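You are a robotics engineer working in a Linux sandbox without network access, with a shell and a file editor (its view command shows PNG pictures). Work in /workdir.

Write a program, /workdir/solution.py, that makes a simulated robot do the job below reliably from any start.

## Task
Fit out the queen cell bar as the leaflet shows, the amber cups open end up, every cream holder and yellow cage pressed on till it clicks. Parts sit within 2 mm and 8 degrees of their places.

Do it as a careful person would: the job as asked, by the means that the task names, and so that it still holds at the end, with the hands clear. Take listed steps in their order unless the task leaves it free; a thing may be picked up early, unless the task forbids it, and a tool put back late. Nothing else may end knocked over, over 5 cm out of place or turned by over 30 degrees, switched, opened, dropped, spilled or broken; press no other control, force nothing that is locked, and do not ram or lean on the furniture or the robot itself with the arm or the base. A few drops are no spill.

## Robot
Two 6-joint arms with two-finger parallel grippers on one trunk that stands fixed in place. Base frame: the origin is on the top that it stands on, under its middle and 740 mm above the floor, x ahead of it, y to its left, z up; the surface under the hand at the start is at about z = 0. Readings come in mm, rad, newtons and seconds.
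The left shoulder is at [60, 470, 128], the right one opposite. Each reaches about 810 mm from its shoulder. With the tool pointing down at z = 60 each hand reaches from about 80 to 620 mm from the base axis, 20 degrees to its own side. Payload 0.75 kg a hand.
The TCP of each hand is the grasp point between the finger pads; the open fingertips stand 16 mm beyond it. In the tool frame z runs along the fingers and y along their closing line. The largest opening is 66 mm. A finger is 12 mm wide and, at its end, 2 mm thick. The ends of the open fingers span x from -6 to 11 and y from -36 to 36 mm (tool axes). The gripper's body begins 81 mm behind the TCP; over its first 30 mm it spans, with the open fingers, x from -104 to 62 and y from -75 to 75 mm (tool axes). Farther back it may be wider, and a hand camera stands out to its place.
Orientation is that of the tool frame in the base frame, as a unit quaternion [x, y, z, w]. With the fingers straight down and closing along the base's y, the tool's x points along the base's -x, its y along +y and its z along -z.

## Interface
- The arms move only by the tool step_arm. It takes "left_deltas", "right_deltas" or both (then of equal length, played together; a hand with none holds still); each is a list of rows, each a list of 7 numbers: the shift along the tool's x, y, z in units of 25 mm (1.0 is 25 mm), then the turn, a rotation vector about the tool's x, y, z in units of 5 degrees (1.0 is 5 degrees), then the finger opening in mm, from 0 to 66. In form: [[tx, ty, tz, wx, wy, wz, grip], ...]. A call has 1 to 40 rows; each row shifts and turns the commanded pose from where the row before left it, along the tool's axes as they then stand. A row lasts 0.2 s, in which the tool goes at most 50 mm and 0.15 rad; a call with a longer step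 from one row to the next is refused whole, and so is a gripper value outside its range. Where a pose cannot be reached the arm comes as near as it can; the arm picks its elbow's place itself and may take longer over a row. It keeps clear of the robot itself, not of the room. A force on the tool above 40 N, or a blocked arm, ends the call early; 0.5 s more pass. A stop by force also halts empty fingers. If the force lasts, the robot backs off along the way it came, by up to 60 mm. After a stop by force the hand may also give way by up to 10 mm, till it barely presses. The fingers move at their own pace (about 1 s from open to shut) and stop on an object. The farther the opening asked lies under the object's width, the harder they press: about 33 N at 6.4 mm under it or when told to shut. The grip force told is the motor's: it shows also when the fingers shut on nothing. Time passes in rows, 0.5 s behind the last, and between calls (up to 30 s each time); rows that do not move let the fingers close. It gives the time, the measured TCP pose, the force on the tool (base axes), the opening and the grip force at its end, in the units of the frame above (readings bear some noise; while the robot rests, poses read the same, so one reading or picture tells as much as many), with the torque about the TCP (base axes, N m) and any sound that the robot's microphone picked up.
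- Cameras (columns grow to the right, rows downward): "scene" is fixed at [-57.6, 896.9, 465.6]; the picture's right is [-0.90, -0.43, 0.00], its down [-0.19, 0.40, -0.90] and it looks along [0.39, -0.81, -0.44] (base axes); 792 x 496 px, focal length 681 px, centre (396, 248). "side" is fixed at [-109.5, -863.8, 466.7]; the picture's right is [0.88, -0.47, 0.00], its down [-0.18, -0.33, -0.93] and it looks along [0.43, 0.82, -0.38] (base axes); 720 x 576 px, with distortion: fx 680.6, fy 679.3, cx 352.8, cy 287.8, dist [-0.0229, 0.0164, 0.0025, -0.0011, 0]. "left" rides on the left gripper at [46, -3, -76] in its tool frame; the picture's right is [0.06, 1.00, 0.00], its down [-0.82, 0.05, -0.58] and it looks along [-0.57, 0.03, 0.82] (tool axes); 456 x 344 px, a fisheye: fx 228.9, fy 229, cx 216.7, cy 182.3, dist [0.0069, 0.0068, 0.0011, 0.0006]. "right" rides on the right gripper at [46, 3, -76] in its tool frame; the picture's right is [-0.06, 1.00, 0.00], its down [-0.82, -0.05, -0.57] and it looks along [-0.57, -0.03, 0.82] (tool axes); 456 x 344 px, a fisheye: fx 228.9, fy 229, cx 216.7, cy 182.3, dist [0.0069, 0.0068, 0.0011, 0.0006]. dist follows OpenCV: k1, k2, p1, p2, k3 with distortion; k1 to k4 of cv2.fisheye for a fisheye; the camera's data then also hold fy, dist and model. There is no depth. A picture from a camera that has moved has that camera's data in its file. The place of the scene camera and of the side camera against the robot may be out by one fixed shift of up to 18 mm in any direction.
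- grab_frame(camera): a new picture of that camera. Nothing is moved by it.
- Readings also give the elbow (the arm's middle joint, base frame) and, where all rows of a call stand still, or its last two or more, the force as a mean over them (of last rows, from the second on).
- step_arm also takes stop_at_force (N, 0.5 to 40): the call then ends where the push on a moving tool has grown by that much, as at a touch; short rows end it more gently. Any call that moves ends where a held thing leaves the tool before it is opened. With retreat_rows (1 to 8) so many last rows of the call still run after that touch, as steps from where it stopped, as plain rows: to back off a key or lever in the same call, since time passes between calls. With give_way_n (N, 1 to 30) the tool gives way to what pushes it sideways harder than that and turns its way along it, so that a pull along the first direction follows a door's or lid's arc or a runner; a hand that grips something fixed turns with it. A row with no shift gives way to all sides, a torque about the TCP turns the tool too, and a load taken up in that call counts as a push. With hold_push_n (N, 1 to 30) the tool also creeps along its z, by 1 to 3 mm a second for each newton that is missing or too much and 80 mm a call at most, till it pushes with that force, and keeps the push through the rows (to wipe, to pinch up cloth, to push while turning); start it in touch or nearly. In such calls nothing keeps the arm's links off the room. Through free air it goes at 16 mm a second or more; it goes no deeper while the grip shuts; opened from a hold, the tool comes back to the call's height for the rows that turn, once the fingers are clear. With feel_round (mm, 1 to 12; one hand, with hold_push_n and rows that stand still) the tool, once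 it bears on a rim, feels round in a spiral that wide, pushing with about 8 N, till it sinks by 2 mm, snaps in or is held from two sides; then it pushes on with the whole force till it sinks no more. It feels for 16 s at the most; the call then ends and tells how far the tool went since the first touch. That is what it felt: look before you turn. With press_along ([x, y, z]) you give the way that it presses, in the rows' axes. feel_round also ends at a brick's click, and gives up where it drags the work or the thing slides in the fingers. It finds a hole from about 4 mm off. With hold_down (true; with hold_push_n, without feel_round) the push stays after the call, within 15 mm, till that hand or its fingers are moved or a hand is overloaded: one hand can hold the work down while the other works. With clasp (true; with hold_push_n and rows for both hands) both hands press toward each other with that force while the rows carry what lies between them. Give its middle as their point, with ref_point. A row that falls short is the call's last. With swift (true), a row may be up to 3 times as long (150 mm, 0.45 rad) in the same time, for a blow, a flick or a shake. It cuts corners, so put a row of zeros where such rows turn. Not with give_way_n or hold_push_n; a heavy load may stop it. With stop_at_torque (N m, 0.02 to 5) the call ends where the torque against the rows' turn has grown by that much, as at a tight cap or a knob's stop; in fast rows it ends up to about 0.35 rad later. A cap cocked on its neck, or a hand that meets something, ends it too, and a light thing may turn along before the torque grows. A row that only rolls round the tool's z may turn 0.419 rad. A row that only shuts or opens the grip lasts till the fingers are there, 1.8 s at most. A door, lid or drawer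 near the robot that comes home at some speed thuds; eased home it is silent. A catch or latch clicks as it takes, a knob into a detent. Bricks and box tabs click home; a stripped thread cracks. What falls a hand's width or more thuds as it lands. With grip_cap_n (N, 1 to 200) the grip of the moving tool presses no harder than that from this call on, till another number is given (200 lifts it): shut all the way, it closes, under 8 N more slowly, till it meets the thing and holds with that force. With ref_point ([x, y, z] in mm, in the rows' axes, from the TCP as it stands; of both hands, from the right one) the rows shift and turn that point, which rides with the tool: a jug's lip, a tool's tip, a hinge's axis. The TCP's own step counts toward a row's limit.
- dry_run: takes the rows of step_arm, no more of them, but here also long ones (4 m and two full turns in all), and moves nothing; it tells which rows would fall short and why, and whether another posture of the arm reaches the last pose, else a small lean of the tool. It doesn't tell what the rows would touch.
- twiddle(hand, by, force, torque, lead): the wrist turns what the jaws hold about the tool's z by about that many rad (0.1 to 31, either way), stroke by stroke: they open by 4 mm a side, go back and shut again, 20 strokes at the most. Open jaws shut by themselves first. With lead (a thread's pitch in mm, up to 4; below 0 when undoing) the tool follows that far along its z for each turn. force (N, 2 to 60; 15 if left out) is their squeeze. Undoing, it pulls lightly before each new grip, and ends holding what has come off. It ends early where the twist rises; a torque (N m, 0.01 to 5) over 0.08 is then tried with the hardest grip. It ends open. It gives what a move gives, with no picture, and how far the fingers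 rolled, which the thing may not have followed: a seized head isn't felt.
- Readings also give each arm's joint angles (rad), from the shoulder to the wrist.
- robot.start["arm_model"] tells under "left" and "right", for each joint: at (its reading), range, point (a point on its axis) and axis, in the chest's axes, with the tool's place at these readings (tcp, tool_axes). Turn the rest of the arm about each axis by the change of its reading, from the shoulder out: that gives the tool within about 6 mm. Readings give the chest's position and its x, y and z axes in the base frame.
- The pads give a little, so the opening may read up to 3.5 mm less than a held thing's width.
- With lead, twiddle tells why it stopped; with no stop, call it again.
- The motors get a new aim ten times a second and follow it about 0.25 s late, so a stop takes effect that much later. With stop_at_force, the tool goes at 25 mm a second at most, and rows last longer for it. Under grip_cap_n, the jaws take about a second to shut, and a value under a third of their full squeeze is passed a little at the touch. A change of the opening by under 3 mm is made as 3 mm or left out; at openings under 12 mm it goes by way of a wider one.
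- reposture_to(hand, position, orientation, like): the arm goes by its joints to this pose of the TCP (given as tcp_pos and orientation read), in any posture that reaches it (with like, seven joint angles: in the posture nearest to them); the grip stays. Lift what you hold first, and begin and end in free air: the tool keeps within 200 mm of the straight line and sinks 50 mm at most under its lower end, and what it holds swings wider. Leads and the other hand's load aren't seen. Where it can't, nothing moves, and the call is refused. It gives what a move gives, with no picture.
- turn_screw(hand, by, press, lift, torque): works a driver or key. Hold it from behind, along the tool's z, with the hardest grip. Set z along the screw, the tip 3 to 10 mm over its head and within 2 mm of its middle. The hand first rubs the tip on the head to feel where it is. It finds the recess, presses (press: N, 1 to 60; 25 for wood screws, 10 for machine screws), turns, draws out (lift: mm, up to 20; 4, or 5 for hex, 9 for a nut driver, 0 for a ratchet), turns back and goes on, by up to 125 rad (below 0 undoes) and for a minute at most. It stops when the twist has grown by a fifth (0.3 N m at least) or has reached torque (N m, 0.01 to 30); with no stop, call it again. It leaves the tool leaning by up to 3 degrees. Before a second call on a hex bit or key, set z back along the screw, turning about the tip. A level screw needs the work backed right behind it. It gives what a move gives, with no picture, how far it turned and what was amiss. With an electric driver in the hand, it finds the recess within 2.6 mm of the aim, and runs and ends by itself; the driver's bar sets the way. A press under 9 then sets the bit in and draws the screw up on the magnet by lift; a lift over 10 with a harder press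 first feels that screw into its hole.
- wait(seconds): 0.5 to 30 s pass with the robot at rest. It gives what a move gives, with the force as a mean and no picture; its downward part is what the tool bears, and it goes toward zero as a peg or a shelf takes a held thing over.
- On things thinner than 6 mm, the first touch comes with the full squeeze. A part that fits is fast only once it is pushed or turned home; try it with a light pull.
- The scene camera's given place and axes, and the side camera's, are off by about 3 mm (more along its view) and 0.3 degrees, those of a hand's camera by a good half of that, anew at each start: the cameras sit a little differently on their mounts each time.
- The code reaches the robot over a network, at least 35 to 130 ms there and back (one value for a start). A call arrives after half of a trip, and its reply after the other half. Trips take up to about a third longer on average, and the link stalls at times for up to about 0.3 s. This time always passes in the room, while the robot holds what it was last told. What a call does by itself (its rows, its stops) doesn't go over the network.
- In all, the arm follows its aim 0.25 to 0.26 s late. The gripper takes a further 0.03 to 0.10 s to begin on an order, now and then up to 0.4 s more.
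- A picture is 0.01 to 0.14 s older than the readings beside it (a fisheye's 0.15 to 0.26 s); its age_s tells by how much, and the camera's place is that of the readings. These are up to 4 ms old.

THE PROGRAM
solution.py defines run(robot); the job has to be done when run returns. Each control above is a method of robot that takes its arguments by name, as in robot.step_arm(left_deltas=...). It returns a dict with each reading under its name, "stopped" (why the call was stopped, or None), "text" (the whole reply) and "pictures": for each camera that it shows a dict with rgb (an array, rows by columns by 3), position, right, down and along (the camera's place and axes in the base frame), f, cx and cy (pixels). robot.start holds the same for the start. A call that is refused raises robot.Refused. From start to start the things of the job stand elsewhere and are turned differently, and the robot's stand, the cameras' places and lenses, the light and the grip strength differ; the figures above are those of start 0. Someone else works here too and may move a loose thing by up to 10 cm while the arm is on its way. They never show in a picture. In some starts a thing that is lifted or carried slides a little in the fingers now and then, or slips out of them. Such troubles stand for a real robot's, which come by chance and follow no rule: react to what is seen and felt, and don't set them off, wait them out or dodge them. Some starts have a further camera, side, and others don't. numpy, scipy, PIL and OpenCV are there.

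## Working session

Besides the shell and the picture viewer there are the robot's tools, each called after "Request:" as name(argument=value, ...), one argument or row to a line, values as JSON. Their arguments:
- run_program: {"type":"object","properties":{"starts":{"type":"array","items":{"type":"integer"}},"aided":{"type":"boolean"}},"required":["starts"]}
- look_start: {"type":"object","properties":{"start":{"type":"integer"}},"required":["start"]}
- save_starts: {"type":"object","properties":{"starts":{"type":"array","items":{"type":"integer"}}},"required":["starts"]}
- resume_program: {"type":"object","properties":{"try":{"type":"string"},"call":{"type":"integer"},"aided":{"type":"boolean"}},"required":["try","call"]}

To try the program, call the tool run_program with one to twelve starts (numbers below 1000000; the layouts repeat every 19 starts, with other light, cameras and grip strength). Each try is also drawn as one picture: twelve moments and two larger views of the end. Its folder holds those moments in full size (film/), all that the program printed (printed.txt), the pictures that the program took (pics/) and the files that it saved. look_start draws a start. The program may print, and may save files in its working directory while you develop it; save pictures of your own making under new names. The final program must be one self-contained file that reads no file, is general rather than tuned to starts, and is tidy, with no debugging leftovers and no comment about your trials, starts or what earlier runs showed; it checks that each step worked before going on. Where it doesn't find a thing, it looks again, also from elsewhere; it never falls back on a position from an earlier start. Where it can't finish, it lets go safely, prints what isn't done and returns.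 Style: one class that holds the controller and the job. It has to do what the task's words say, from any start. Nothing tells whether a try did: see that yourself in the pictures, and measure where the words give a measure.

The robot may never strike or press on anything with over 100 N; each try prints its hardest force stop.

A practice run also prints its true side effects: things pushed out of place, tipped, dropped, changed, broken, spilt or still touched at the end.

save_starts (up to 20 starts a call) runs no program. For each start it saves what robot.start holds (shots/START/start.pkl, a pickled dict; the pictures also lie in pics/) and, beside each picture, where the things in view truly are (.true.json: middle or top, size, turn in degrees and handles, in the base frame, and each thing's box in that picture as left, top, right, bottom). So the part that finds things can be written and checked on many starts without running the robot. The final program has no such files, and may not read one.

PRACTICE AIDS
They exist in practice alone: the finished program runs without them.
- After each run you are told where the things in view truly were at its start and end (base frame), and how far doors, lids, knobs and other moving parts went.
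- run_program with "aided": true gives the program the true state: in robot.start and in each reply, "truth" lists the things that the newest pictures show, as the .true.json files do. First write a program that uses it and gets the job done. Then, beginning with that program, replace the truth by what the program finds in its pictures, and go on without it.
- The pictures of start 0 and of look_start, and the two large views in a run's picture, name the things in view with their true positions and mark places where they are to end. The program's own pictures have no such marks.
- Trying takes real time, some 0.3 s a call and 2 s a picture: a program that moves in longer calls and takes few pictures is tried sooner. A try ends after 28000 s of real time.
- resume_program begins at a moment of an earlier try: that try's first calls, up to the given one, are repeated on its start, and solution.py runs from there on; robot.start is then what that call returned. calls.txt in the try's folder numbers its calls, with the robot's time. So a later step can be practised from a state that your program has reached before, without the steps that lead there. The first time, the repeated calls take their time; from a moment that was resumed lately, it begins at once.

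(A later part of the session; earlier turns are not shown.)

```bash
cd /workdir && sed -n 931,1380p solution.py
```

```text
            if rooms[-1] < least:
                return None
        cost += max(4 - rooms[0], 0) * 0.5 + max(15 - rooms[-1], 0) * 0.1 + 0.15 * np.abs(q - arm.q).sum()
        cost += 0.2 * max(42 - distances(place + BODY_HULL[:, :3] @ axes.T, np.array(self.stand_boxes(arm))).min(), 0)
        cost += 12 * sum(np.abs(q - snag).max() < 0.4 for snag in arm.snags)
        return Record(cost=cost, arm=arm, q=q, above=above, place=place, axes=axes, rise=rise)

    def route(self, arm, goal):
        """The corners of a clear way through the joints' space to these readings, as low as may be."""
        boxes, ends = self.obstacles(), [arm.q, goal]
        opening = round(max(arm.grip, self.opening(arm)))
        rooms = np.array([self.clearance(arm, q, boxes, opening, arm.held) for q in ends])
        places = np.array([self.chain(arm, q)[0] for q in ends])

        def is_clear(start, end):
            for q in self.between(arm, start, end, step=14.0):
                need = rooms - 2 + 0.08 * np.linalg.norm(places - self.chain(arm, q)[0], axis=1)
                if self.clearance(arm, q, boxes, opening, arm.held) < min(12.0, *need):
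                    return False
            return True

        if is_clear(*ends):
            return [goal]
        corners = ends
        for detour in DETOURS[1:]:
            exits = [np.clip(q + detour, *(arm.limits + [0.05, -0.05]).T) for q in ends]
            usable = [is_clear(*leg) for leg in zip(ends, exits)]
            corners = [new if use else old for new, use, old in zip(exits, usable, corners)]
            if any(usable) and is_clear(*corners):
                return [corner for corner, end in zip(corners, ends) if corner is not end] + [goal]
        raise self.snag(arm, goal, "no clear way was found")

    def travel(self, arm, goal):
        """Takes the arm through free air to these readings, the other arm being out of the way."""
        other = self.arms[HANDS[1 - HANDS.index(arm.hand)]]
        if not other.parked and goal is not arm.home:
            self.park(other)
        arm.parked = False
        for _ in range(2):
            corners = self.route(arm, goal)
            commands = [self.aim_for(arm, q, q - before) for before, q in zip([arm.q] + corners, corners)]
            self.send(arm, np.repeat(commands, 2, axis=0))
            if np.abs(arm.bias).max() < MOST_BIAS:
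                return
            self.reposture(arm, arm.q)
        raise self.snag(arm, goal, "the arm fell short of its goal")

    def park(self, arm):
        self.travel(arm, arm.home)
        arm.parked = True

    def vantages(self, arms, target, ranges, pitches, lean=12.0):
        """Postures from which a camera sees a point above its fingers, lean degrees off the tool's axis."""
        boxes, found = self.obstacles(), []
        sight = about(EY, -lean) @ UP
        for arm, distance, pitch, heading in itertools.product(arms, ranges, pitches, HEADINGS):
            axes = tool_axes(heading, pitch)
            place = target - axes @ (self.mount(arm)[0] + sight * distance)
            stance = self.stance(arm, place, axes, boxes, round(arm.grip), rise=0, least=12)
            if stance:
                stance.sight, stance.distance, stance.pitch = axes @ sight, distance, pitch
                found.append(stance)
        return found

    # ------------------------------------------------------------------ measuring a part

    def cut_patch(self, view, kind, centre, margin):
        """The bit of a picture round a place, straightened: likeness to the kind, and lightness, as local contrasts."""
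        shape = SHAPES[kind]
        distance, frame = np.linalg.norm(centre - view.eye), frame_of(centre - view.eye)
        count = int((np.hypot(shape.radius, shape.half) + margin) / shape.pixel)
        across = np.moveaxis(np.mgrid[-count:count + 1, -count:count + 1], 0, -1) * shape.pixel
        rays = unit(across @ frame[:, :2].T + distance * frame[:, 2])
        pixels = to_pixels(view.lens, rays @ view.axes)
        tones = sample(view.tones, pixels)
        patch = Record(eye=view.eye, rays=rays, across=across @ frame[:, :2].T, shape=shape,
                       free=self.is_free(view, pixels).astype(np.float32)[..., None],
                       softness=max(distance / view.lens.focal[0] / shape.pixel, 0.8))
        patch.cover = blur(patch.free, shape.scale / shape.pixel)[..., None] + 1e-6
        alike = likeness(kind, tones)
        if kind == "holder":
            # Where the green board borders on wood, a thin seam has the holder's colour.
            alike = opened(alike, 7)
        patch.seen = self.contrast(patch, np.dstack([alike, tones[..., 0]]))
        patch.seen[..., 1] = 0.4 * np.tanh(patch.seen[..., 1] / 0.4)
        return patch

    @staticmethod
    def contrast(patch, layers):
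        return (layers - blur(layers * patch.free, patch.shape.scale / patch.shape.pixel) / patch.cover) * patch.free

    def expected(self, patch, centre, axis):
        layers = render(patch.shape, centre, axis, patch.eye, patch.rays, patch.softness)
        return self.contrast(patch, layers).reshape(-1, layers.shape[-1])

    @staticmethod
    def explain(shape, products, matches):
        """How strong each layer is in the likeness and the lightness, and how much of the picture that explains."""
        strengths, score = [], 0
        for channel, (usual, spread, noise) in enumerate(LAYER_MODELS):
            weight, prior = (shape.pixel / noise) ** 2, spread ** -2.0
            pulled = matches[..., channel] * weight + prior * usual
            strengths.append(pulled @ np.linalg.inv(products * weight + np.diag(prior)))
            score = score + (strengths[-1] * pulled).sum(-1) - prior @ usual ** 2
        return np.stack(strengths, -1), score

    def seek_part(self, view, kind, centre, axes, reach):
        """For each of these axes, the score and place of the best match within reach of a centre."""
        shape, patch, found = SHAPES[kind], self.cut_patch(view, kind, centre, reach + 3), []
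        steps = int(reach / shape.pixel)
        inner = np.s_[steps:len(patch.rays) - steps, steps:len(patch.rays) - steps]
        for axis in axes:
            layers = render(shape, centre, axis, patch.eye, patch.rays[inner], patch.softness)
            layers -= blur(layers, shape.scale / shape.pixel)
            matches = np.array([[cv2.matchTemplate(seen, layer, cv2.TM_CCORR) for seen in cv2.split(patch.seen)]
                                for layer in cv2.split(layers)]).transpose(2, 3, 0, 1)
            scores = self.explain(shape, np.tensordot(layers, layers, [(0, 1)] * 2), matches)[1]
            i, j = np.unravel_index(scores.argmax(), scores.shape)
            middle = len(patch.rays) // 2 - steps
            found.append((scores[i, j], centre + patch.across[middle + i, middle + j], axis))
        return found

    def fit_part(self, views, kind, centre, axis, ways, start=None, rounds=6):
        """Fits a part's pose to pictures. Each row of ways is a shift and a turn by which it may well be off."""
        shape, ways = SHAPES[kind], np.array(ways, float)

        def pose_of(x):
            return centre + x @ ways[:, :3], turn(x @ ways[:, 3:]) @ axis

        x = np.zeros(len(ways)) if start is None else start
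        patches = [self.cut_patch(view, kind, pose_of(x)[0], 7) for view in views]
        steps = shape.pixel / (np.linalg.norm(ways[:, :3], axis=1) + np.linalg.norm(ways[:, 3:], axis=1) * shape.half)
        noises = np.array([noise for _, _, noise in LAYER_MODELS]) / shape.pixel
        for turn_number in range(rounds):
            normal, slope, scores = np.eye(len(x)), x.copy(), []
            for patch in patches:
                seen, layers = patch.seen.reshape(-1, 2), self.expected(patch, *pose_of(x))
                strengths, score = self.explain(shape, layers.T @ layers, layers.T @ seen)
                changes = np.array([(self.expected(patch, *pose_of(x + step * e)) - layers) @ strengths / noises / step
                                    for step, e in zip(steps * (-1) ** turn_number, np.eye(len(x)))])
                rim = unit(layers[:, -1])[:, None]
                rates = (changes - rim * (changes * rim).sum(1, keepdims=True)).reshape(len(x), -1)
                normal += rates @ rates.T
                slope += rates @ ((layers @ strengths - seen) / noises).ravel()
                scores.append(score)
            x = x - np.clip(1.4 * np.linalg.solve(normal, slope), -4 * steps, 4 * steps)
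        return Record(kind=kind, centre=pose_of(x)[0], axis=pose_of(x)[1], score=sum(scores) - x @ x)

    @staticmethod
    def attitudes(kind):
        """The axes that a part is tried with: upright, upside down, lying every way and, if it is short, tipped."""
        if kind == "cage":
            return [UP, -UP] + [about(UP, azimuth) @ EX for azimuth in range(0, 360, 15)]
        return [UP, -UP] + [about(UP, azimuth) @ about(EY, tilt) @ UP
                            for tilt, step in ((90, 30), (25, 60)) for azimuth in range(0, 360, step)]

    def spot_part(self, view, part):
        """The best match to a part in one picture, put down along the line of sight on whatever lies there."""
        _, centre, axis = max(self.seek_part(view, part.kind, part.centre, self.attitudes(part.kind), 15 + part.doubt),
                              key=lambda match: match[0])
        ray = view.eye + np.linspace(0.5, 1.3, 160)[:, None] * (centre - view.eye)
        grounded = ray[:, 2] < self.levels(ray) + reach_down(part.kind, axis)
        return Record(kind=part.kind, centre=ray[grounded.argmax()] if grounded.any() else centre, axis=axis)

    def identify(self, views, part):
        """The best fit of a part to several pictures; its lead is that over the best fit that is turned otherwise."""
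        axes, guesses = self.attitudes(part.kind), []
        for matches in zip(*(self.seek_part(view, part.kind, part.centre, axes, 9) for view in views)):
            sights = [unit(centre - view.eye) for view, (_, centre, _) in zip(views, matches)]
            flats = [np.eye(3) - np.outer(sight, sight) for sight in sights]
            gaps = sum(flat @ (centre - part.centre) for flat, (_, centre, _) in zip(flats, matches))
            centre = part.centre + np.linalg.solve(sum(flats) + 0.02 * np.eye(3), gaps)
            miss = sum(((flat @ (match[1] - centre)) ** 2).sum() for flat, match in zip(flats, matches))
            guesses.append((sum(match[0] for match in matches) / (1 + miss / 20), centre, matches[0][2]))
        best = sorted(guesses, key=lambda guess: -guess[0])[:3]
        lying = max((guess for guess in guesses if abs(guess[2][2]) < 0.5), key=lambda guess: guess[0])
        tried = {tuple(axis.round(2) + 0): (centre, axis) for _, centre, axis in
                 [(0, best[0][1], -best[0][2]), guesses[0], lying, *best]}
        fits = sorted((self.fit_part(views, part.kind, centre, axis, loose_ways(axis, 10, 6, 0.3))
                       for centre, axis in tried.values()), key=lambda fit: -fit.score)
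        fits[0].lead = fits[0].score - max([fit.score for fit in fits if fit.axis @ fits[0].axis < 0.75] + [0])
        return fits[0]

    def put_to_rest(self, part):
        """Sets a fitted part on what it lies on; its lift is how much higher the arm that saw it finds it."""
        if abs(part.axis[2]) > np.cos(np.radians(12)):
            part.axis = UP * np.sign(part.axis[2])
        foot = part.centre[2] - reach_down(part.kind, part.axis)
        part.lift = min(foot - self.levels(outline_of(part)), key=abs)
        if abs(part.lift) > 6:
            part.lift = 0.0
        part.centre = part.centre - part.lift * UP
        return part

    # ------------------------------------------------------------------ getting to know the table

    def get_ready(self):
        """Learns how each camera sits on its gripper and takes both arms out of the way."""
        for arm in self.arms.values():
            self.reposture(arm, arm.q)
            self.set_grip(arm, 66)
            arm.finger_fit = self.fit_fingers(self.look(arm))
            if arm.finger_fit:
                arm.calibration[10:] = arm.finger_fit.x
            self.park(arm)

    def overview(self, shift=0.0):
        """Pictures of the whole table from above the height of all that stands on it."""
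        views = []
        for arm in self.arms.values():
            self.set_grip(arm, 66)
            for x, y, pitch in OVERVIEW_STOPS:
                place = np.array([x + shift, np.sign(arm.shoulder[1]) * (y + shift), 300.0])
                stance = self.stance(arm, place, tool_axes(0, pitch), self.obstacles(), 66, rise=0, least=5)
                if stance:
                    self.travel(arm, stance.q)
                    views.append(self.look(arm))
        return views

    def plans(self, views, kinds, height, screens=()):
        """The table from above: its likeness to each kind, as the nearest pictures show it past the screens."""
        points = np.dstack([PLAN_GRID, np.full(PLAN_GRID.shape[:2], height)])
        totals, weights = 0, 0.02
        for view in views:
            pixels = self.project(view, points)
            seen = self.is_free(view, pixels)
            if len(screens):
                seen[seen] = ~hidden(points[seen], view.eye, screens)
            weight = seen * (400 / np.linalg.norm(points - view.eye, axis=-1)) ** 6
            totals = totals + weight * np.array([sample(likeness(kind, view.tones), pixels) for kind in kinds])
            weights = weights + weight
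        return (totals / weights * self.table).astype(np.float32)

    def seek_table(self, views):
        """Marks the cells of the plan that lie on the table."""
        wood = ndimage.binary_opening(self.plans(views, ["table"], 0)[0] > 0.5, iterations=3)
        regions = ndimage.label(wood)[0]
        if wood.mean() > 0.2:
            cells = np.argwhere(regions == np.bincount(regions[wood]).argmax())[:, ::-1].astype(np.int32)
            self.table = cv2.fillConvexPoly(np.zeros_like(self.table), cv2.convexHull(cells), 1.0)

    def seek_jig(self, views):
        """The jig's rough place and turn from the picture that shows it best, or None."""
        score, place, yaw = max((best_match(self.plans([view], ["jig"], PLATE_TOP - 5)[0], jig_pattern, 165,
                                            np.arange(-88, 90, 4)) for view in views), key=lambda match: match[0])
        return np.r_[place[:2], np.radians(yaw)] if score > 0.33 else None

    def seek_fixtures(self, views, margin):
        """Puts boxes round the leaflet, the wall behind it and the two boards."""
        score, foot, yaw = best_match(self.plans(views, ["white"], 0)[0], leaflet_pattern, 245, np.arange(-45, 46))
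        if score > 0.3:
            axes = about(UP, yaw) @ about(EY, LEAFLET_LEAN)
            sheet = box(foot + axes @ [50, 0, 160], axes, np.array([56, LEAFLET_HALF + 8, 165]) + margin)
            self.fixtures["white"] = [sheet, box([foot[0] + 330, 0, 0], np.eye(3), [100, 1000, 1000])]
        for kind, half in BOARDS.items():
            board, table = self.plans(views, [kind, "table"], 2 * half[2], self.jig_boxes(JIG_BOXES[:1], 5))
            pattern = functools.partial(slab_pattern, *half[:2], 12)
            score, middle, yaw = best_match(board - table, pattern, 140, np.arange(-90, 90, 2))
            if score > 1.2:
                self.fixtures[kind] = [box(middle + half[2] * UP, about(UP, yaw), np.add(half, [margin, margin, 0]))]

    def seek_parts(self, views):
        """All that looks like a loose part; what does not lie on the table or the green board is less likely."""
        stacks = [block for socket in self.sockets for block in self.stack_blocks(socket)[1:]]
        screens = self.robot_boxes() + self.fixtures.get("white", []) + self.jig_boxes(stacks, 4)
        plans = self.plans(views, ("far holder", "far cup", "cage", "table", "green"), 10, screens)
        setting = 0.3 + 0.7 * ramp(blur(np.minimum(plans[2:].sum(0), 1), 20 / PLAN_CELL), 0.3, 0.65)
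        parts = []
        for (kind, shape), plan in zip(SHAPES.items(), plans):
            long = shape.half > 2 * shape.radius
            half = np.array([shape.half if long else shape.radius, shape.radius])
            scores, yaws = match_plan(plan, functools.partial(slab_pattern, *half, 9), shape.half + 22,
                                      np.arange(0, 180, 10) if long else [0])
            scores *= np.maximum(setting, 0.8 * long)
            for _ in range(12):
                cell = np.unravel_index(scores.argmax(), scores.shape)
                if scores[cell] < 0.03:
                    break
                axes = about(UP, yaws[cell])
                parts.append(likely_part(kind, np.r_[PLAN_GRID[cell], 10], axes @ EX if long else UP, scores[cell]))
                scores[(np.abs((PLAN_GRID - PLAN_GRID[cell]) @ axes[:2, :2]) < half * 1.4 + 4).all(-1)] = 0
        return parts

    def sight_jig(self, view, spread=(4, 0.02), search=8):
        """Fits the jig in a picture and lets the calibration learn from it."""
        fit = self.fit_jig(view, self.jig, spread, search)
        if fit:
            fit.settled = False
            self.jig_sightings.append(fit)
            self.calibrate()
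            self.place_view(view)
        return fit

    def calibrate_arm(self, arm):
        """Looks at the jig from postures as unlike as may be, so that the arm's errors show."""
        seen = []
        for attempt in range(16):
            if attempt in (0, 3):
                ranges = (160, 220, 300) if attempt else (230, 320)
                stances = [stance for socket in self.sockets[::3]
                           for stance in self.vantages([arm], self.seat(socket), ranges, (-45, -25, 0, 25))]
            if len(seen) == 11 or not stances:
                break
            enough = 0.8 if attempt < 3 else 2
            novelty = [min([np.linalg.norm((stance.q - q) * [2, 2, 2, 1, 1.5, 0.6]) for q in seen] + [enough])
                       - 0.2 * stance.cost - stance.distance / 200 for stance in stances]
            stance = stances.pop(int(np.argmax(novelty)))
            self.travel(arm, stance.q)
            view = self.look(arm)
            if self.sight_jig(view, (15, 0.1), 26) if len(seen) < 3 else self.sight_jig(view):
                seen.append(view.q)
        return len(seen) >= 4

    # ------------------------------------------------------------------ choosing a move

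    @staticmethod
    def holds(part, axes, pitch):
        """Places of the tool at which the fingertips lie beside a part, the best first."""
        shape, sine = SHAPES[part.kind], np.sin(np.radians(pitch))
        if abs(part.axis[2]) > 0.7:
            tip = FINGERTIP - TIP_HALF_WIDTH * sine * EX
            return [part.centre + along * part.axis * np.sign(part.axis[2]) - axes @ tip for along in shape.holds[0]]
        return [part.centre + along * part.axis + (TIP_HALF_WIDTH * abs(sine) - depth) * UP - axes @ FINGERTIP
                for depth in (min(shape.radius - 1.2, 9), shape.radius * 0.4) for along in shape.holds[1]]

    def grasps(self, part, arms):
        """The ways to take hold of a part: for each arm and each attitude of the part in the hand, the best."""
        shape, boxes, best = SHAPES[part.kind], self.obstacles(part), {}
        top = part.centre[2] + reach_down(part.kind, part.axis)
        for arm, heading, pitch in itertools.product(arms, bearing(part.axis) + HEADINGS, PITCHES):
            axes = tool_axes(heading, pitch)
            skew = abs(axes[:, 1] @ part.axis)
            if skew > 0.45:
                continue
            for (rank, place), room in itertools.product(enumerate(self.holds(part, axes, pitch)), (16, 9)):
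                rise = top - (place + axes @ FINGERTIP)[2] + 22
                grasp = self.stance(arm, place, axes, boxes, shape.width + room, rise)
                if grasp:
                    grasp.opening, grasp.held = shape.width + room, self.as_held(part, place, axes)
                    grasp.cost += 0.7 * rank + 0.3 * (16 - room) + 0.03 * abs(pitch) + arm.parked
                    grasp.cost += skew * (10 if abs(part.axis[2]) > 0.7 else 60)
                    key = arm.hand, round(lean_of(grasp.held) / 8)
                    best[key] = min(best.get(key, grasp), grasp, key=lambda each: each.cost)
                    break
        return list(best.values())

    @staticmethod
    def as_held(part, place, axes):
        """A part's pose in the frame of a tool whose fingers have shut on it."""
        flat = axes * [1, 0, 1]
        return Record(kind=part.kind, centre=(part.centre - place) @ flat, axis=unit(part.axis @ flat))

    @staticmethod
    def as_set_down(held, place, axes):
        """Where a part comes to rest when a tool in this pose lets it go just over the table."""
        axis = axes @ held.axis
        axis = unit(axis * ([0, 0, 1] if abs(axis[2]) > 0.7 else [1, 1, 0]))
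        centre = np.r_[(place + axes @ held.centre)[:2], reach_down(held.kind, axis)]
        return likely_part(held.kind, centre, axis, 1.0, doubt=4.0, known=True)

    @staticmethod
    def setting_pose(held, target, heading, tilt, on_socket):
        """The tool's pose that brings a held part, at this tilt, to its seat or just over a spot on the table."""
        axes = tool_axes(heading, lean_of(held) - tilt)
        place = target - axes @ held.centre
        if not on_socket:
            tips = FINGERTIP + np.outer((-1, 1), TIP_HALF_WIDTH * EX)
            place[2] = target[2] + max(0.7 - (outline_of(held) @ axes[2]).min(), 2.0 - (tips @ axes[2]).min())
        return place, axes

    def landing(self, arm, held, target, tilt, boxes, socket=None):
        """The best posture in which to put a held part on a socket or a spot; or None."""
        shape, found = SHAPES[held.kind], []
        opening = shape.width + (13 if socket else 18)
        rise = APPROACH if socket else max(APPROACH, shape.half + 15)
        for heading in HEADINGS:
            place, axes = self.setting_pose(held, target, heading, tilt, bool(socket))
            stance = self.stance(arm, place, axes, boxes, opening, rise)
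            if stance:
                vars(stance).update(target=target, heading=heading, tilt=tilt, socket=socket, opening=opening)
                if socket:
                    stance.cost += 2 * abs(np.sin(np.radians(heading) - self.jig[2]))
                    stance.cost += 15 * max(0.8 + arm.crank - stance.q[2], 0)
                else:
                    stance.cost += self.regrasp_cost(self.as_set_down(held, place, axes), boxes)
                found.append(stance)
        return min(found, key=lambda stance: stance.cost, default=None)

    def regrasp_cost(self, part, boxes):
        """The cost of the grasp that a part asks for next: from above if it stands, aslant if it lies."""
        for heading, pitch in ((0, 0), (60, 0), (-60, 0)) if part.axis[2] else ((bearing(part.axis), 35),):
            axes = tool_axes(heading, pitch)
            place, opening = self.holds(part, axes, pitch)[0], SHAPES[part.kind].width + 16
            stances = [self.stance(arm, place, axes, boxes, opening) for arm in self.arms.values()]
            if any(stances):
                return min(stance.cost for stance in stances if stance)
        return 15.0

    def socket_landing(self, arm, held, sockets):
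        landings = [self.landing(arm, held, self.seat(socket, held.kind), 0, self.obstacles(socket), socket)
                    for socket in sockets]
        return min(filter(None, landings), key=lambda landing: landing.cost, default=None)

    def spots(self, part, sockets):
        """Free spots on the table, each with a cost for the way there and for the way on to a socket."""
        shape, boxes = SHAPES[part.kind], self.obstacles(part)
        upright = Record(kind=part.kind, centre=FINGERTIP + shape.holds[0][0] * UP, axis=-UP)
        arms = list(self.arms.values())
        fitters = [arm for arm in arms if self.socket_landing(arm, upright, sockets)] or arms
        points = np.insert(PLAN_GRID[::9, ::9][ndimage.minimum_filter(self.table, 41)[::9, ::9] > 0], 2, 0.0, axis=1)
        rooms = np.minimum(distances(points + 10 * UP, boxes), distances(points + 90 * UP, boxes) - 60)
        found = []
        for point, room in zip(points, rooms):
            if room > 30 and point[0] > 100:
                postures = [self.solve(arm, point + 80 * UP, tool_axes(0, 0)) for arm in fitters]
                strains = [12 + np.linalg.norm(point - arm.shoulder) / 100 if q is None
                           else min(self.strain(arm, q), 17) for arm, q in zip(fitters, postures)]
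                way = np.linalg.norm(point - part.centre) + 0.5 * np.linalg.norm(point[:2] - self.jig[:2])
                found.append(Record(point=point, cost=min(strains) + way / 120 + max(60 - room, 0) / 15))
        return sorted(found, key=lambda spot: spot.cost)

    def spot_landing(self, arm, held, tilt, spots, boxes):
        found = []
        for spot in [spot for spot in spots if np.linalg.norm(spot.point - arm.shoulder) < 720][:70]:
            landing = self.landing(arm, held, spot.point, tilt, boxes)
            if landing:
                landing.cost += spot.cost
                found.append(landing)
            if len(found) == 6:
                break
        return min(found, key=lambda landing: landing.cost, default=None)

    def choose_move(self, part, sockets, arms):
        """A grasp and a landing: on a socket if that can be, else on the table, so that the part is nearer to it."""
        options, shape = [], SHAPES[part.kind]
        stands_true = part.axis[2] == 1 and part.centre[2] - shape.half < 25
        for grasp in self.grasps(part, arms):
            lean = lean_of(grasp.held)
            off = abs(lean - shape.pitch[0])
            if off < 17:
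                options.append((grasp.cost + shape.pitch[1] * off + 25 * (not stands_true), grasp, None))
            for (rest, detour), aslant in itertools.product(RESTS, {-shape.slant, 0, shape.slant}):
                if PITCH_LIMITS[0] <= wrap(lean - rest - aslant) <= PITCH_LIMITS[1]:
                    options.append((grasp.cost + detour + 0.15 * abs(aslant), grasp, rest + aslant))
        best, spots = (np.inf, None, None), None
        for cost, grasp, tilt in sorted(options, key=lambda option: option[0]):
            if cost + (0 if tilt is None else 2) > best[0]:
                continue
            if tilt is None:
                landing = self.socket_landing(grasp.arm, grasp.held, sockets)
```

```bash
cd /workdir && sed -n 1381,1826p solution.py
```

```text
            else:
                spots = self.spots(part, sockets) if spots is None else spots
                landing = self.spot_landing(grasp.arm, grasp.held, tilt, spots, self.obstacles(part))
            if landing and cost + landing.cost < best[0]:
                best = (cost + landing.cost, grasp, landing)
        if best[1] is None:
            raise Setback(f"no way was found to move a {part.kind}")
        return best[1:]

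    # ------------------------------------------------------------------ handling a part

    def forget(self, part):
        self.parts = [each for each in self.parts if each is not part]

    def examine(self, part, arms):
        """Measures a part from close by: from above, then aslant till it is plain which way it lies."""
        shape, views, fit = SHAPES[part.kind], [], part
        seats = [self.seat(socket, part.kind) for socket in self.sockets if part.kind in socket.stack]
        fitted = [seat + rim_points(UP, shape.radius, shape.half) for seat in seats if apart(seat, part.centre) < 80]
        screens = self.obstacles(part)
        screens = screens[[distances(part.centre[None], each[None])[0] > 3 for each in screens]]

        def cost(stance):
            if not views:
                return stance.cost + 0.05 * stance.distance + 0.02 * abs(stance.pitch) + stance.arm.parked
            spread = min(angle_between(stance.sight, fit.centre - view.eye) for view in views)
            return (stance.cost + 0.05 * stance.distance + 0.3 * abs(spread - 42)
                    - 12 * abs(stance.sight[:2] @ fit.axis[:2])
                    + 30 * hidden(fit.centre[None], fit.centre - stance.sight * stance.distance, screens)[0])

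        for _ in range(5):
            pitches = (-15, -30, -45, 25) if views else (0, -20, 15, -40)
            stances = self.vantages(arms, fit.centre, (150, 180, 230), pitches)
            if not stances:
                raise Setback(f"a {part.kind} cannot be looked at")
            stance = min(stances, key=cost)
            arms, stance.arm.grip = [stance.arm], 66.0
            self.travel(stance.arm, stance.q)
            views.append(self.without(self.look(stance.arm), fitted))
            if len(views) == 1:
                fit = self.spot_part(views[0], part)
                continue
            fit = self.identify(views, fit)
            if fit.score < 0 or (fit.score > shape.least and fit.lead > 40 + 0.04 * fit.score):
                break
        if fit.score < shape.least:
            self.forget(part)
            raise Setback(f"no {part.kind} is where one seemed to be")
        self.put_to_rest(fit)
        vars(fit).update(promise=1.0, doubt=1.0, known=True, seen_by=arms[0])
        body = box(fit.centre, frame_of(fit.axis), [shape.radius, shape.radius, shape.half])[None]
        others = [each for each in self.parts if distances(each.centre[None], body)[0] > 4]
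        if len(others) == len(self.parts) or part.doubt > 10:
            others = [each for each in others if each is not part]
        self.parts = others + [fit]
        return fit

    def refit(self, view, kind, centre, axis, ways, slides=((0, 0, 0),)):
        """Fits a part anew in one picture; it may have shifted a little, or slid, since it was measured."""
        matches = [(*self.seek_part(view, kind, centre + slide, [axis], 6)[0], slide) for slide in np.array(slides)]
        _, match, _, slide = max(matches, key=lambda match: match[0] - match[3] @ match[3] / 4)
        sight, shifts = unit(centre - view.eye), np.array(ways)[:, :3]
        rates = shifts @ (np.eye(3) - 0.8 * np.outer(sight, sight))
        shift = match - centre - 0.8 * sight * (sight @ slide)
        amounts = np.linalg.solve(rates @ rates.T + 0.25 * np.eye(len(ways)), rates @ shift)
        starts = [amounts, None] if np.linalg.norm(match - centre) > 2 else [amounts]
        fits = [self.fit_part([view], kind, centre, axis, ways, start) for start in starts]
        return max(fits, key=lambda fit: fit.score)

    def holds_something(self, arm):
        return arm.grip == 0 and self.opening(arm) > 4

    def measure_held(self, arm, held, across, along, swing):
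        """Finds how the part sits in the fingers, given how far (mm, rad) it may be from an earlier estimate."""
        view, shape = self.look(arm), SHAPES[held.kind]
        if not self.holds_something(arm):
            raise Setback(f"the {held.kind} slipped out of the fingers")
        place, axes = self.pose(arm, view.q)
        x, y, z = axes.T
        lever = axes @ (held.centre - FINGERTIP + 5 * UP)
        ways = [[*x * across, 0, 0, 0], [*y * 0.5, 0, 0, 0], [*z * along, 0, 0, 0],
                [*np.cross(y, lever) * swing, *y * swing]]
        guess = held.kind, place + axes @ held.centre, axes @ held.axis
        slides = np.outer(np.arange(-2, 3) * shape.half / 6, z)
        fit = self.refit(view, *guess, ways, slides)
        if angle_between(fit.axis, guess[2]) < shape.vague:
            fit = self.refit(view, *guess, ways[:3], slides)
        if fit.score > 0:
            arm.held = Record(kind=held.kind, centre=(fit.centre - place) @ axes, axis=fit.axis @ axes)
        return view

    def lower(self, arm, place, axes, gap):
        """Lines the fingertips up some way over a pose, then goes straight down to it. Tells how far off they stay."""
        self.glide(arm, place + gap * UP, axes)
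        error = self.settle(arm, place + gap * UP, axes, FINGERTIP, 0.7, 2.0, tries=6)
        if np.linalg.norm(error[:2]) > 2.5:
            raise self.snag(arm, arm.q, "the hand cannot be lined up")
        self.glide(arm, place + UP, axes, step=5)
        error = self.settle(arm, place, axes, FINGERTIP, 1.0, 0.8, tries=3)
        return np.linalg.norm(error)

    def rise(self, arm, height):
        """Takes the tool straight up, or up and inward where the arm is too short for that."""
        place, axes = self.pose(arm)
        goals = (place + height * UP + drift * unit((arm.shoulder - place) * [1, 1, 0]) for drift in (0, 10, 25, 50))
        self.glide(arm, next((goal for goal in goals if self.solve(arm, goal, axes) is not None), place))

    def pick(self, part, grasp):
        """Takes hold of a part, after a last look at it from between the fingers."""
        arm, shape = grasp.arm, SHAPES[part.kind]
        arm.grip = grasp.opening
        self.travel(arm, grasp.above)
        ways = [[4, 0, 0, 0, 0, 0], [0, 4, 0, 0, 0, 0], [0, 0, 0, 0, 0, 0.1]]
        fit = self.refit(self.look(arm), part.kind, part.centre + part.lift * UP, part.axis, ways)
        if fit.score < 10:
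            part.known = False
            raise Setback(f"the {part.kind} is no longer there")
        swing = about(UP, bearing(fit.axis) - bearing(part.axis) if abs(part.axis[2]) < 0.7 else 0)
        if self.lower(arm, fit.centre + swing @ (grasp.place - part.centre), swing @ grasp.axes, grasp.rise - 16) > 5:
            raise self.snag(arm, grasp.q, f"the fingers cannot get down to the {part.kind}")
        held = self.as_held(fit, *self.pose(arm))
        self.set_grip(arm, 0, grip_cap_n=shape.squeeze)
        if abs(self.opening(arm) - shape.width) > 3.5:
            self.release(arm, grasp.opening, grasp.rise)
            raise self.snag(arm, grasp.q, f"the fingers did not get the {part.kind}")
        self.forget(part)
        arm.held = held
        self.rise(arm, grasp.rise)
        self.measure_held(arm, held, 2.5, 1.0, 0.05)

    def release(self, arm, opening, height):
        self.set_grip(arm, opening)
        arm.held = None
        self.rise(arm, height)

    def set_down(self, arm, landing, lift):
        """Puts the held part on a spot of the table."""
        self.travel(arm, landing.above)
        self.measure_held(arm, arm.held, 1.5, 1.5, 0.08)
        place, axes = self.setting_pose(arm.held, landing.target + lift * UP, landing.heading, landing.tilt, False)
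        if self.lower(arm, place, axes, 8) > 10:
            raise self.snag(arm, landing.q, f"the {arm.held.kind} cannot be set down")
        self.parts.append(self.as_set_down(arm.held, *self.pose(arm)))
        self.release(arm, landing.opening, landing.rise)

    def seat_as_seen(self, view, socket, kind):
        """Where a part belongs on a socket, as the picture shows it to the arm that took it."""
        place, axes = self.pose(view.arm, view.q)
        clear = self.without(view, [place + outline_of(view.arm.held) @ axes.T] if view.arm.held else [])
        fit = self.fit_jig(clear, self.jig, (2.0, 0.01), 5)
        if fit is None:
            return self.seat(socket, kind)
        return view.eye + view.axes @ fit.axes.T @ ([0, socket.y, PLATE_TOP + SHAPES[kind].seat] - fit.eye)

    def steer(self, arm, goal, foot, drop=0.0):
        """A fine step that takes the held part's foot over a goal, and down or up. Gives its height over the goal.

        Only shoulder and wrist correct its place, for base and elbow would jump when they cross their slack.
        """
        point, rates = self.tool_point(arm, foot)
        motion = np.linalg.solve(rates, [0, 0, -max(drop, 0), 0, 0, 0])
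        motion[FINE_JOINTS] += np.linalg.solve(rates[:3, FINE_JOINTS], [*(goal - point)[:2] / 2, max(-drop, 0)])
        if drop:
            motion[1] += np.sign(drop) * self.slack(arm, arm.q)[1] - arm.play[1]
        self.send(arm, [arm.command + motion])
        point = self.tool_point(arm, foot)[0]
        if point[2] < goal[2] + SHAPES[arm.held.kind].entry and apart(point, goal) > 3.3:
            raise Setback(f"a {arm.held.kind} went astray over its socket")
        return point[2] - goal[2]

    def hover(self, arm, goal, foot, tolerance, tries):
        """Steers the held part's foot till it is right over a goal."""
        for _ in range(tries):
            if apart(self.tool_point(arm, foot)[0], goal) < tolerance:
                return
            self.steer(arm, goal, foot)

    def line_up(self, arm, landing, held):
        """Brings the held part just over its socket, by sight. Gives where its foot belongs, and that foot."""
        shape = SHAPES[held.kind]
        for attempt in range(4):
            view = self.measure_held(arm, held, 0.7, 3.0, 0.05)
            seat = self.seat_as_seen(view, landing.socket, held.kind)
            place, axes = self.setting_pose(arm.held, seat, landing.heading, 0, True)
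            foot = arm.held.centre - shape.half * arm.held.axis
            goal = place + axes @ foot
            offset = self.tool_point(arm, foot)[0] - goal
            if not attempt or np.linalg.norm(offset[:2]) > 4 or offset[2] < shape.entry + 1:
                self.glide(arm, place + (shape.entry + 4.5) * UP, axes, step=5)
                # Base and wrist are left in the middle of their slack, where they stand stillest.
                self.send(arm, [arm.command - arm.play * [1, 0, 0, 1, 1, 1]])
                self.steer(arm, goal, foot)
            elif np.linalg.norm(offset[:2]) < 1.0:
                break
            self.hover(arm, goal, foot, 0.6, 10)
        return goal, foot

    def descend(self, arm, goal, foot):
        """Takes the held part down in strides till it is inside its mouth or rests on something. Gives its height."""
        shape = SHAPES[arm.held.kind]
        heights = [self.tool_point(arm, foot)[0][2] - goal[2]]
        while heights[-1] > shape.inside:
            patience = 2 if self.push(arm) > shape.touch else 6
            if len(heights) > patience and heights[-1 - patience] - heights[-1] < 1.5:
                break
            if heights[-1] > 5.5:
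                self.hover(arm, goal, foot, 1.0, 3)
            heights.append(self.steer(arm, goal, foot, 2.0))
        return heights[-1]

    def press(self, arm, goal, foot, bias, clicks):
        """Pushes straight down, harder step by step, till one step after a new click."""
        axes = self.pose(arm)[1]
        for push in PUSHES:
            clicked = self.clicks > clicks
            point, rates = self.tool_point(arm, foot)
            q = self.solve(arm, np.r_[goal[:2], point[2] - 1] - axes @ foot, axes)
            if q is None or point[2] < goal[2] - 4 or self.push(arm) > 31:
                return
            lead = -JOINT_YIELD * rates[2] * push / 1000
            play = 0.7 * self.slack(arm, q) * np.clip((q - arm.q) / 1e-3, -1, 1)
            self.send(arm, [q + self.sag(arm, q) + bias + lead + play], rest=2)
            if clicked:
                return

    def unload(self, arm, bias):
        """Takes the push off; bias is what the joints' commands needed in free air."""
        self.send(arm, [arm.q + self.sag(arm, arm.q) + bias], rest=1)
        arm.bias, arm.play = bias, np.zeros(6)

    def insert(self, arm, goal, foot):
        """Feels the held part into its mouth and brings it home. Tells whether it got there."""
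        shape, clicks, bias = SHAPES[arm.held.kind], self.clicks, arm.bias.copy()
        aims = goal + SEARCH @ self.pose(arm)[1].T * [1, 1, 0]
        height = self.descend(arm, aims[0], foot)
        for aim in aims[1:]:
            if height < shape.rim or self.clicks > clicks:
                break
            self.unload(arm, bias)
            for _ in range(4):
                if self.steer(arm, aim, foot, -2.0) > height + 1.5:
                    break
            self.hover(arm, aim, foot, 0.5, 8)
            height = self.descend(arm, aim, foot)
        if shape.clicks:
            with contextlib.suppress(Setback):
                self.press(arm, goal, foot, bias, clicks)
        self.unload(arm, bias)
        return self.clicks > clicks if shape.clicks else height < shape.rim

    def sits(self, view, socket, kind):
        """Tells whether a picture shows a part of this kind upright on a socket."""
        shape, seat = SHAPES[kind], self.seat_as_seen(view, socket, kind)
        ways = np.r_[np.eye(6)[:3], [[*np.cross(way, UP) * 0.3 * shape.half, *way * 0.3] for way in (EX, EY)]]
        fit = self.refit(view, kind, seat, UP, ways)
        if not shape.clicks:
            # A loose fit can wedge aslant, and then half looks like one that stands upright.
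            tipped = [about(UP, azimuth) @ about(EY, 32) @ UP for azimuth in range(0, 360, 45)]
            _, centre, axis = max(self.seek_part(view, kind, seat + UP, tipped, 5), key=lambda match: match[0])
            rival = self.fit_part([view], kind, centre, axis, loose_ways(axis, 1.5, 1.5, 0.2))
            fit = rival if rival.score > fit.score + 60 else fit
        return fit.score > 0 and angle_between(fit.axis, UP) < 12 and apart(fit.centre, seat) < shape.radius / 3

    def confirm(self, socket, view=None):
        """Looks whether the top part of a socket sits right; if not, it counts as a loose part again."""
        kind = socket.stack[-1]
        if view and self.sits(view, socket, kind):
            return
        stances = self.vantages(self.arms.values(), self.seat(socket, kind), (140, 170, 220), (0, -20, 15))
        for _ in range(1 if view else 2):
            if not stances:
                return
            stance = min(stances, key=lambda stance: stance.cost + 0.05 * stance.distance + 3 * stance.arm.parked)
            self.travel(stance.arm, stance.q)
            if self.sits(self.look(stance.arm), socket, kind):
                return
            stances = [each for each in stances if angle_between(each.sight, stance.sight) > 15]
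        print(f"A {kind} does not sit right; it is taken up again.")
        socket.stack.pop()
        self.parts.append(likely_part(kind, self.seat(socket, kind), UP, 2.0, known=True))

    def put_on(self, arm, landing):
        """Fits the held part on its socket."""
        kind = arm.held.kind
        self.travel(arm, landing.above)
        if not self.insert(arm, *self.line_up(arm, landing, arm.held)):
            raise self.snag(arm, landing.q, f"a {kind} does not go home")
        landing.socket.stack.append(kind)
        self.release(arm, landing.opening, APPROACH + SHAPES[kind].half / 2)
        self.confirm(landing.socket, self.look(arm))

    # ------------------------------------------------------------------ the job

    def open_sockets(self, kind):
        return [socket for socket in self.sockets if len(socket.stack) == KINDS.index(kind)]

    def missing(self, kind):
        """How many parts of this kind are still to be fitted."""
        return sum(kind not in socket.stack for socket in self.sockets)

    def misses_near(self, part, reach):
        return sum(miss.kind == part.kind and apart(miss.centre, part.centre) < reach for miss in self.misses)

    def worth(self, part):
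        """A part's promise, halved for each setback at its place."""
        return part.promise / 2 ** self.misses_near(part, 20)

    def survey(self, views, margin=2.0, guesses=()):
        """Finds anew what stands on the table: of each kind, as many parts as are still loose."""
        for view in views:
            self.place_view(view)
        self.seek_fixtures(views, margin)
        known = [part for part in self.parts if part.known]
        found = [part for part in self.seek_parts(views)
                 if all(each.kind != part.kind or apart(each.centre, part.centre) >= 8 + min(each.centre[2], 34)
                        for each in known)]
        self.parts = []
        for part in sorted([*known, *found, *guesses], key=lambda part: -self.worth(part) - part.known):
            if sum(each.kind == part.kind for each in self.parts) < self.missing(part.kind):
                self.parts.append(part)

    def prepare(self, shift):
        """Finds the jig and calibrates both arms on it."""
        self.get_ready()
        views = self.overview(shift)
        self.jig, self.jig_sightings = self.seek_jig(views), []
        if self.jig is None:
            raise Setback("the jig was not found")
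        self.seek_table(views)
        self.survey(views, margin=15.0)
        for arm in reversed(self.arms.values()):
            if not self.calibrate_arm(arm):
                raise Setback(f"the {arm.hand} arm could not be calibrated")
        self.calibrated = True

    def take_stock(self, kind, shift):
        """Checks the cups that stand open, and looks for the loose parts; some may hide on the jig."""
        for socket in self.open_sockets("cage"):
            self.confirm(socket)
        origin, axes = self.jig_frame(self.jig)
        places = [origin + axes @ [0, y, PLATE_TOP] for y in range(-125, 126, 50)]
        self.survey(self.overview(shift), guesses=[likely_part(kind, place, UP, 0.06, doubt=25.0) for place in places])

    def socket_under(self, part):
        """The socket in whose holder a cup has come to stand upright, unless it was found wanting there before."""
        if part.kind != "cup" or part.axis[2] < 1 or self.misses_near(part, 5):
            return None
        return next((socket for socket in self.open_sockets("cup")
                     if np.linalg.norm(part.centre - self.seat(socket, "cup")) < 5), None)

    def move_one(self, part):
        """Takes a part to a socket, or to a spot from which it can get there."""
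        arms, sockets = list(self.arms.values()), self.open_sockets(part.kind)
        part = self.examine(part, arms)
        socket = self.socket_under(part)
        if socket:
            self.forget(part)
            self.misses.append(part)
            socket.stack.append(part.kind)
            return self.confirm(socket)
        grasp, landing = self.choose_move(part, sockets, arms)
        if grasp.arm is not part.seen_by:
            part = self.examine(part, [grasp.arm])
            grasp, landing = self.choose_move(part, sockets, [grasp.arm])
        self.pick(part, grasp)
        if landing.socket:
            return self.put_on(grasp.arm, landing)
        return self.set_down(grasp.arm, landing, part.lift if apart(landing.target, part.centre) < 150 else 0.0)

    def put_aside(self, arm):
        """Sets the held part down on the table, standing or lying as is easiest."""
        part, boxes = self.as_set_down(arm.held, *self.pose(arm)), self.obstacles()
        spots = self.spots(part, self.sockets)
        for tilt in sorted((0, 90, -90, 180), key=lambda tilt: abs(wrap(lean_of(arm.held) - tilt + 10))):
            landing = self.spot_landing(arm, arm.held, tilt, spots, boxes)
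            if landing:
                return self.set_down(arm, landing, 0.0)
        raise Setback(f"no spot was found for the {part.kind}")

    def recover(self):
        """Frees the hands after a setback. A part that has left the fingers is looked for under them."""
        for arm in self.arms.values():
            if arm.parked:
                continue
            if arm.held and not self.holds_something(arm):
                place, axes = self.pose(arm)
                below = (place + axes @ arm.held.centre) * [1, 1, 0]
                if distances(below[None], np.array(self.jig_boxes(JIG_BOXES)))[0] < 10:
                    on_bar = below + (PLATE_TOP + 12) * UP
                    self.parts.append(likely_part(arm.held.kind, on_bar, UP, 2.0, doubt=25.0, known=True))
                arm.held = None
            if not arm.held:
                self.set_grip(arm, max(self.opening(arm), 30))
            if self.pose(arm)[0][2] < 150:
                with contextlib.suppress(Setback):
                    self.rise(arm, 45)
            self.reposture(arm, arm.q)
            if arm.held:
                self.put_aside(arm)

    def work(self):
        """Fits all holders, then all cups, then all cages; surveys anew for each kind and after each setback."""
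        surveyed, setbacks = None, 0
        for _ in range(MOST_ROUNDS):
            kind, part = next(filter(self.open_sockets, KINDS), None), None
            if kind is None:
                return
            try:
                shift = OVERVIEW_SHIFTS[setbacks % len(OVERVIEW_SHIFTS)]
                if setbacks:
                    self.recover()
                if not self.calibrated:
                    self.prepare(shift)
                elif surveyed != kind:
                    self.take_stock(kind, shift)
                    surveyed = kind
                else:
                    part = max((part for part in self.parts if part.kind == kind), key=self.worth, default=None)
                    if part is None:
                        raise Setback(f"no {kind} is to be seen")
                    self.move_one(part)
                    setbacks = 0
            except self.troubles as setback:
                print(f"Looking again: {setback}.")
                surveyed, setbacks = None, setbacks + 1
                self.misses += [part] if part else []

    def finish(self):
        """Lets go of what is held, takes the hands clear and tells what is not done."""
        for _ in range(3):
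            if any(arm.held or arm.grip == 0 for arm in self.arms.values()):
                with contextlib.suppress(*self.troubles):
                    self.recover()
        for arm in self.arms.values():
            with contextlib.suppress(*self.troubles):
                self.park(arm)
        for kind in filter(self.missing, KINDS):
            print(f"Not done: {self.missing(kind)} of the {kind}s could not be fitted.")


def run(robot):
    job = QueenCellBar(robot)
    try:
        job.work()
    finally:
        job.finish()
```

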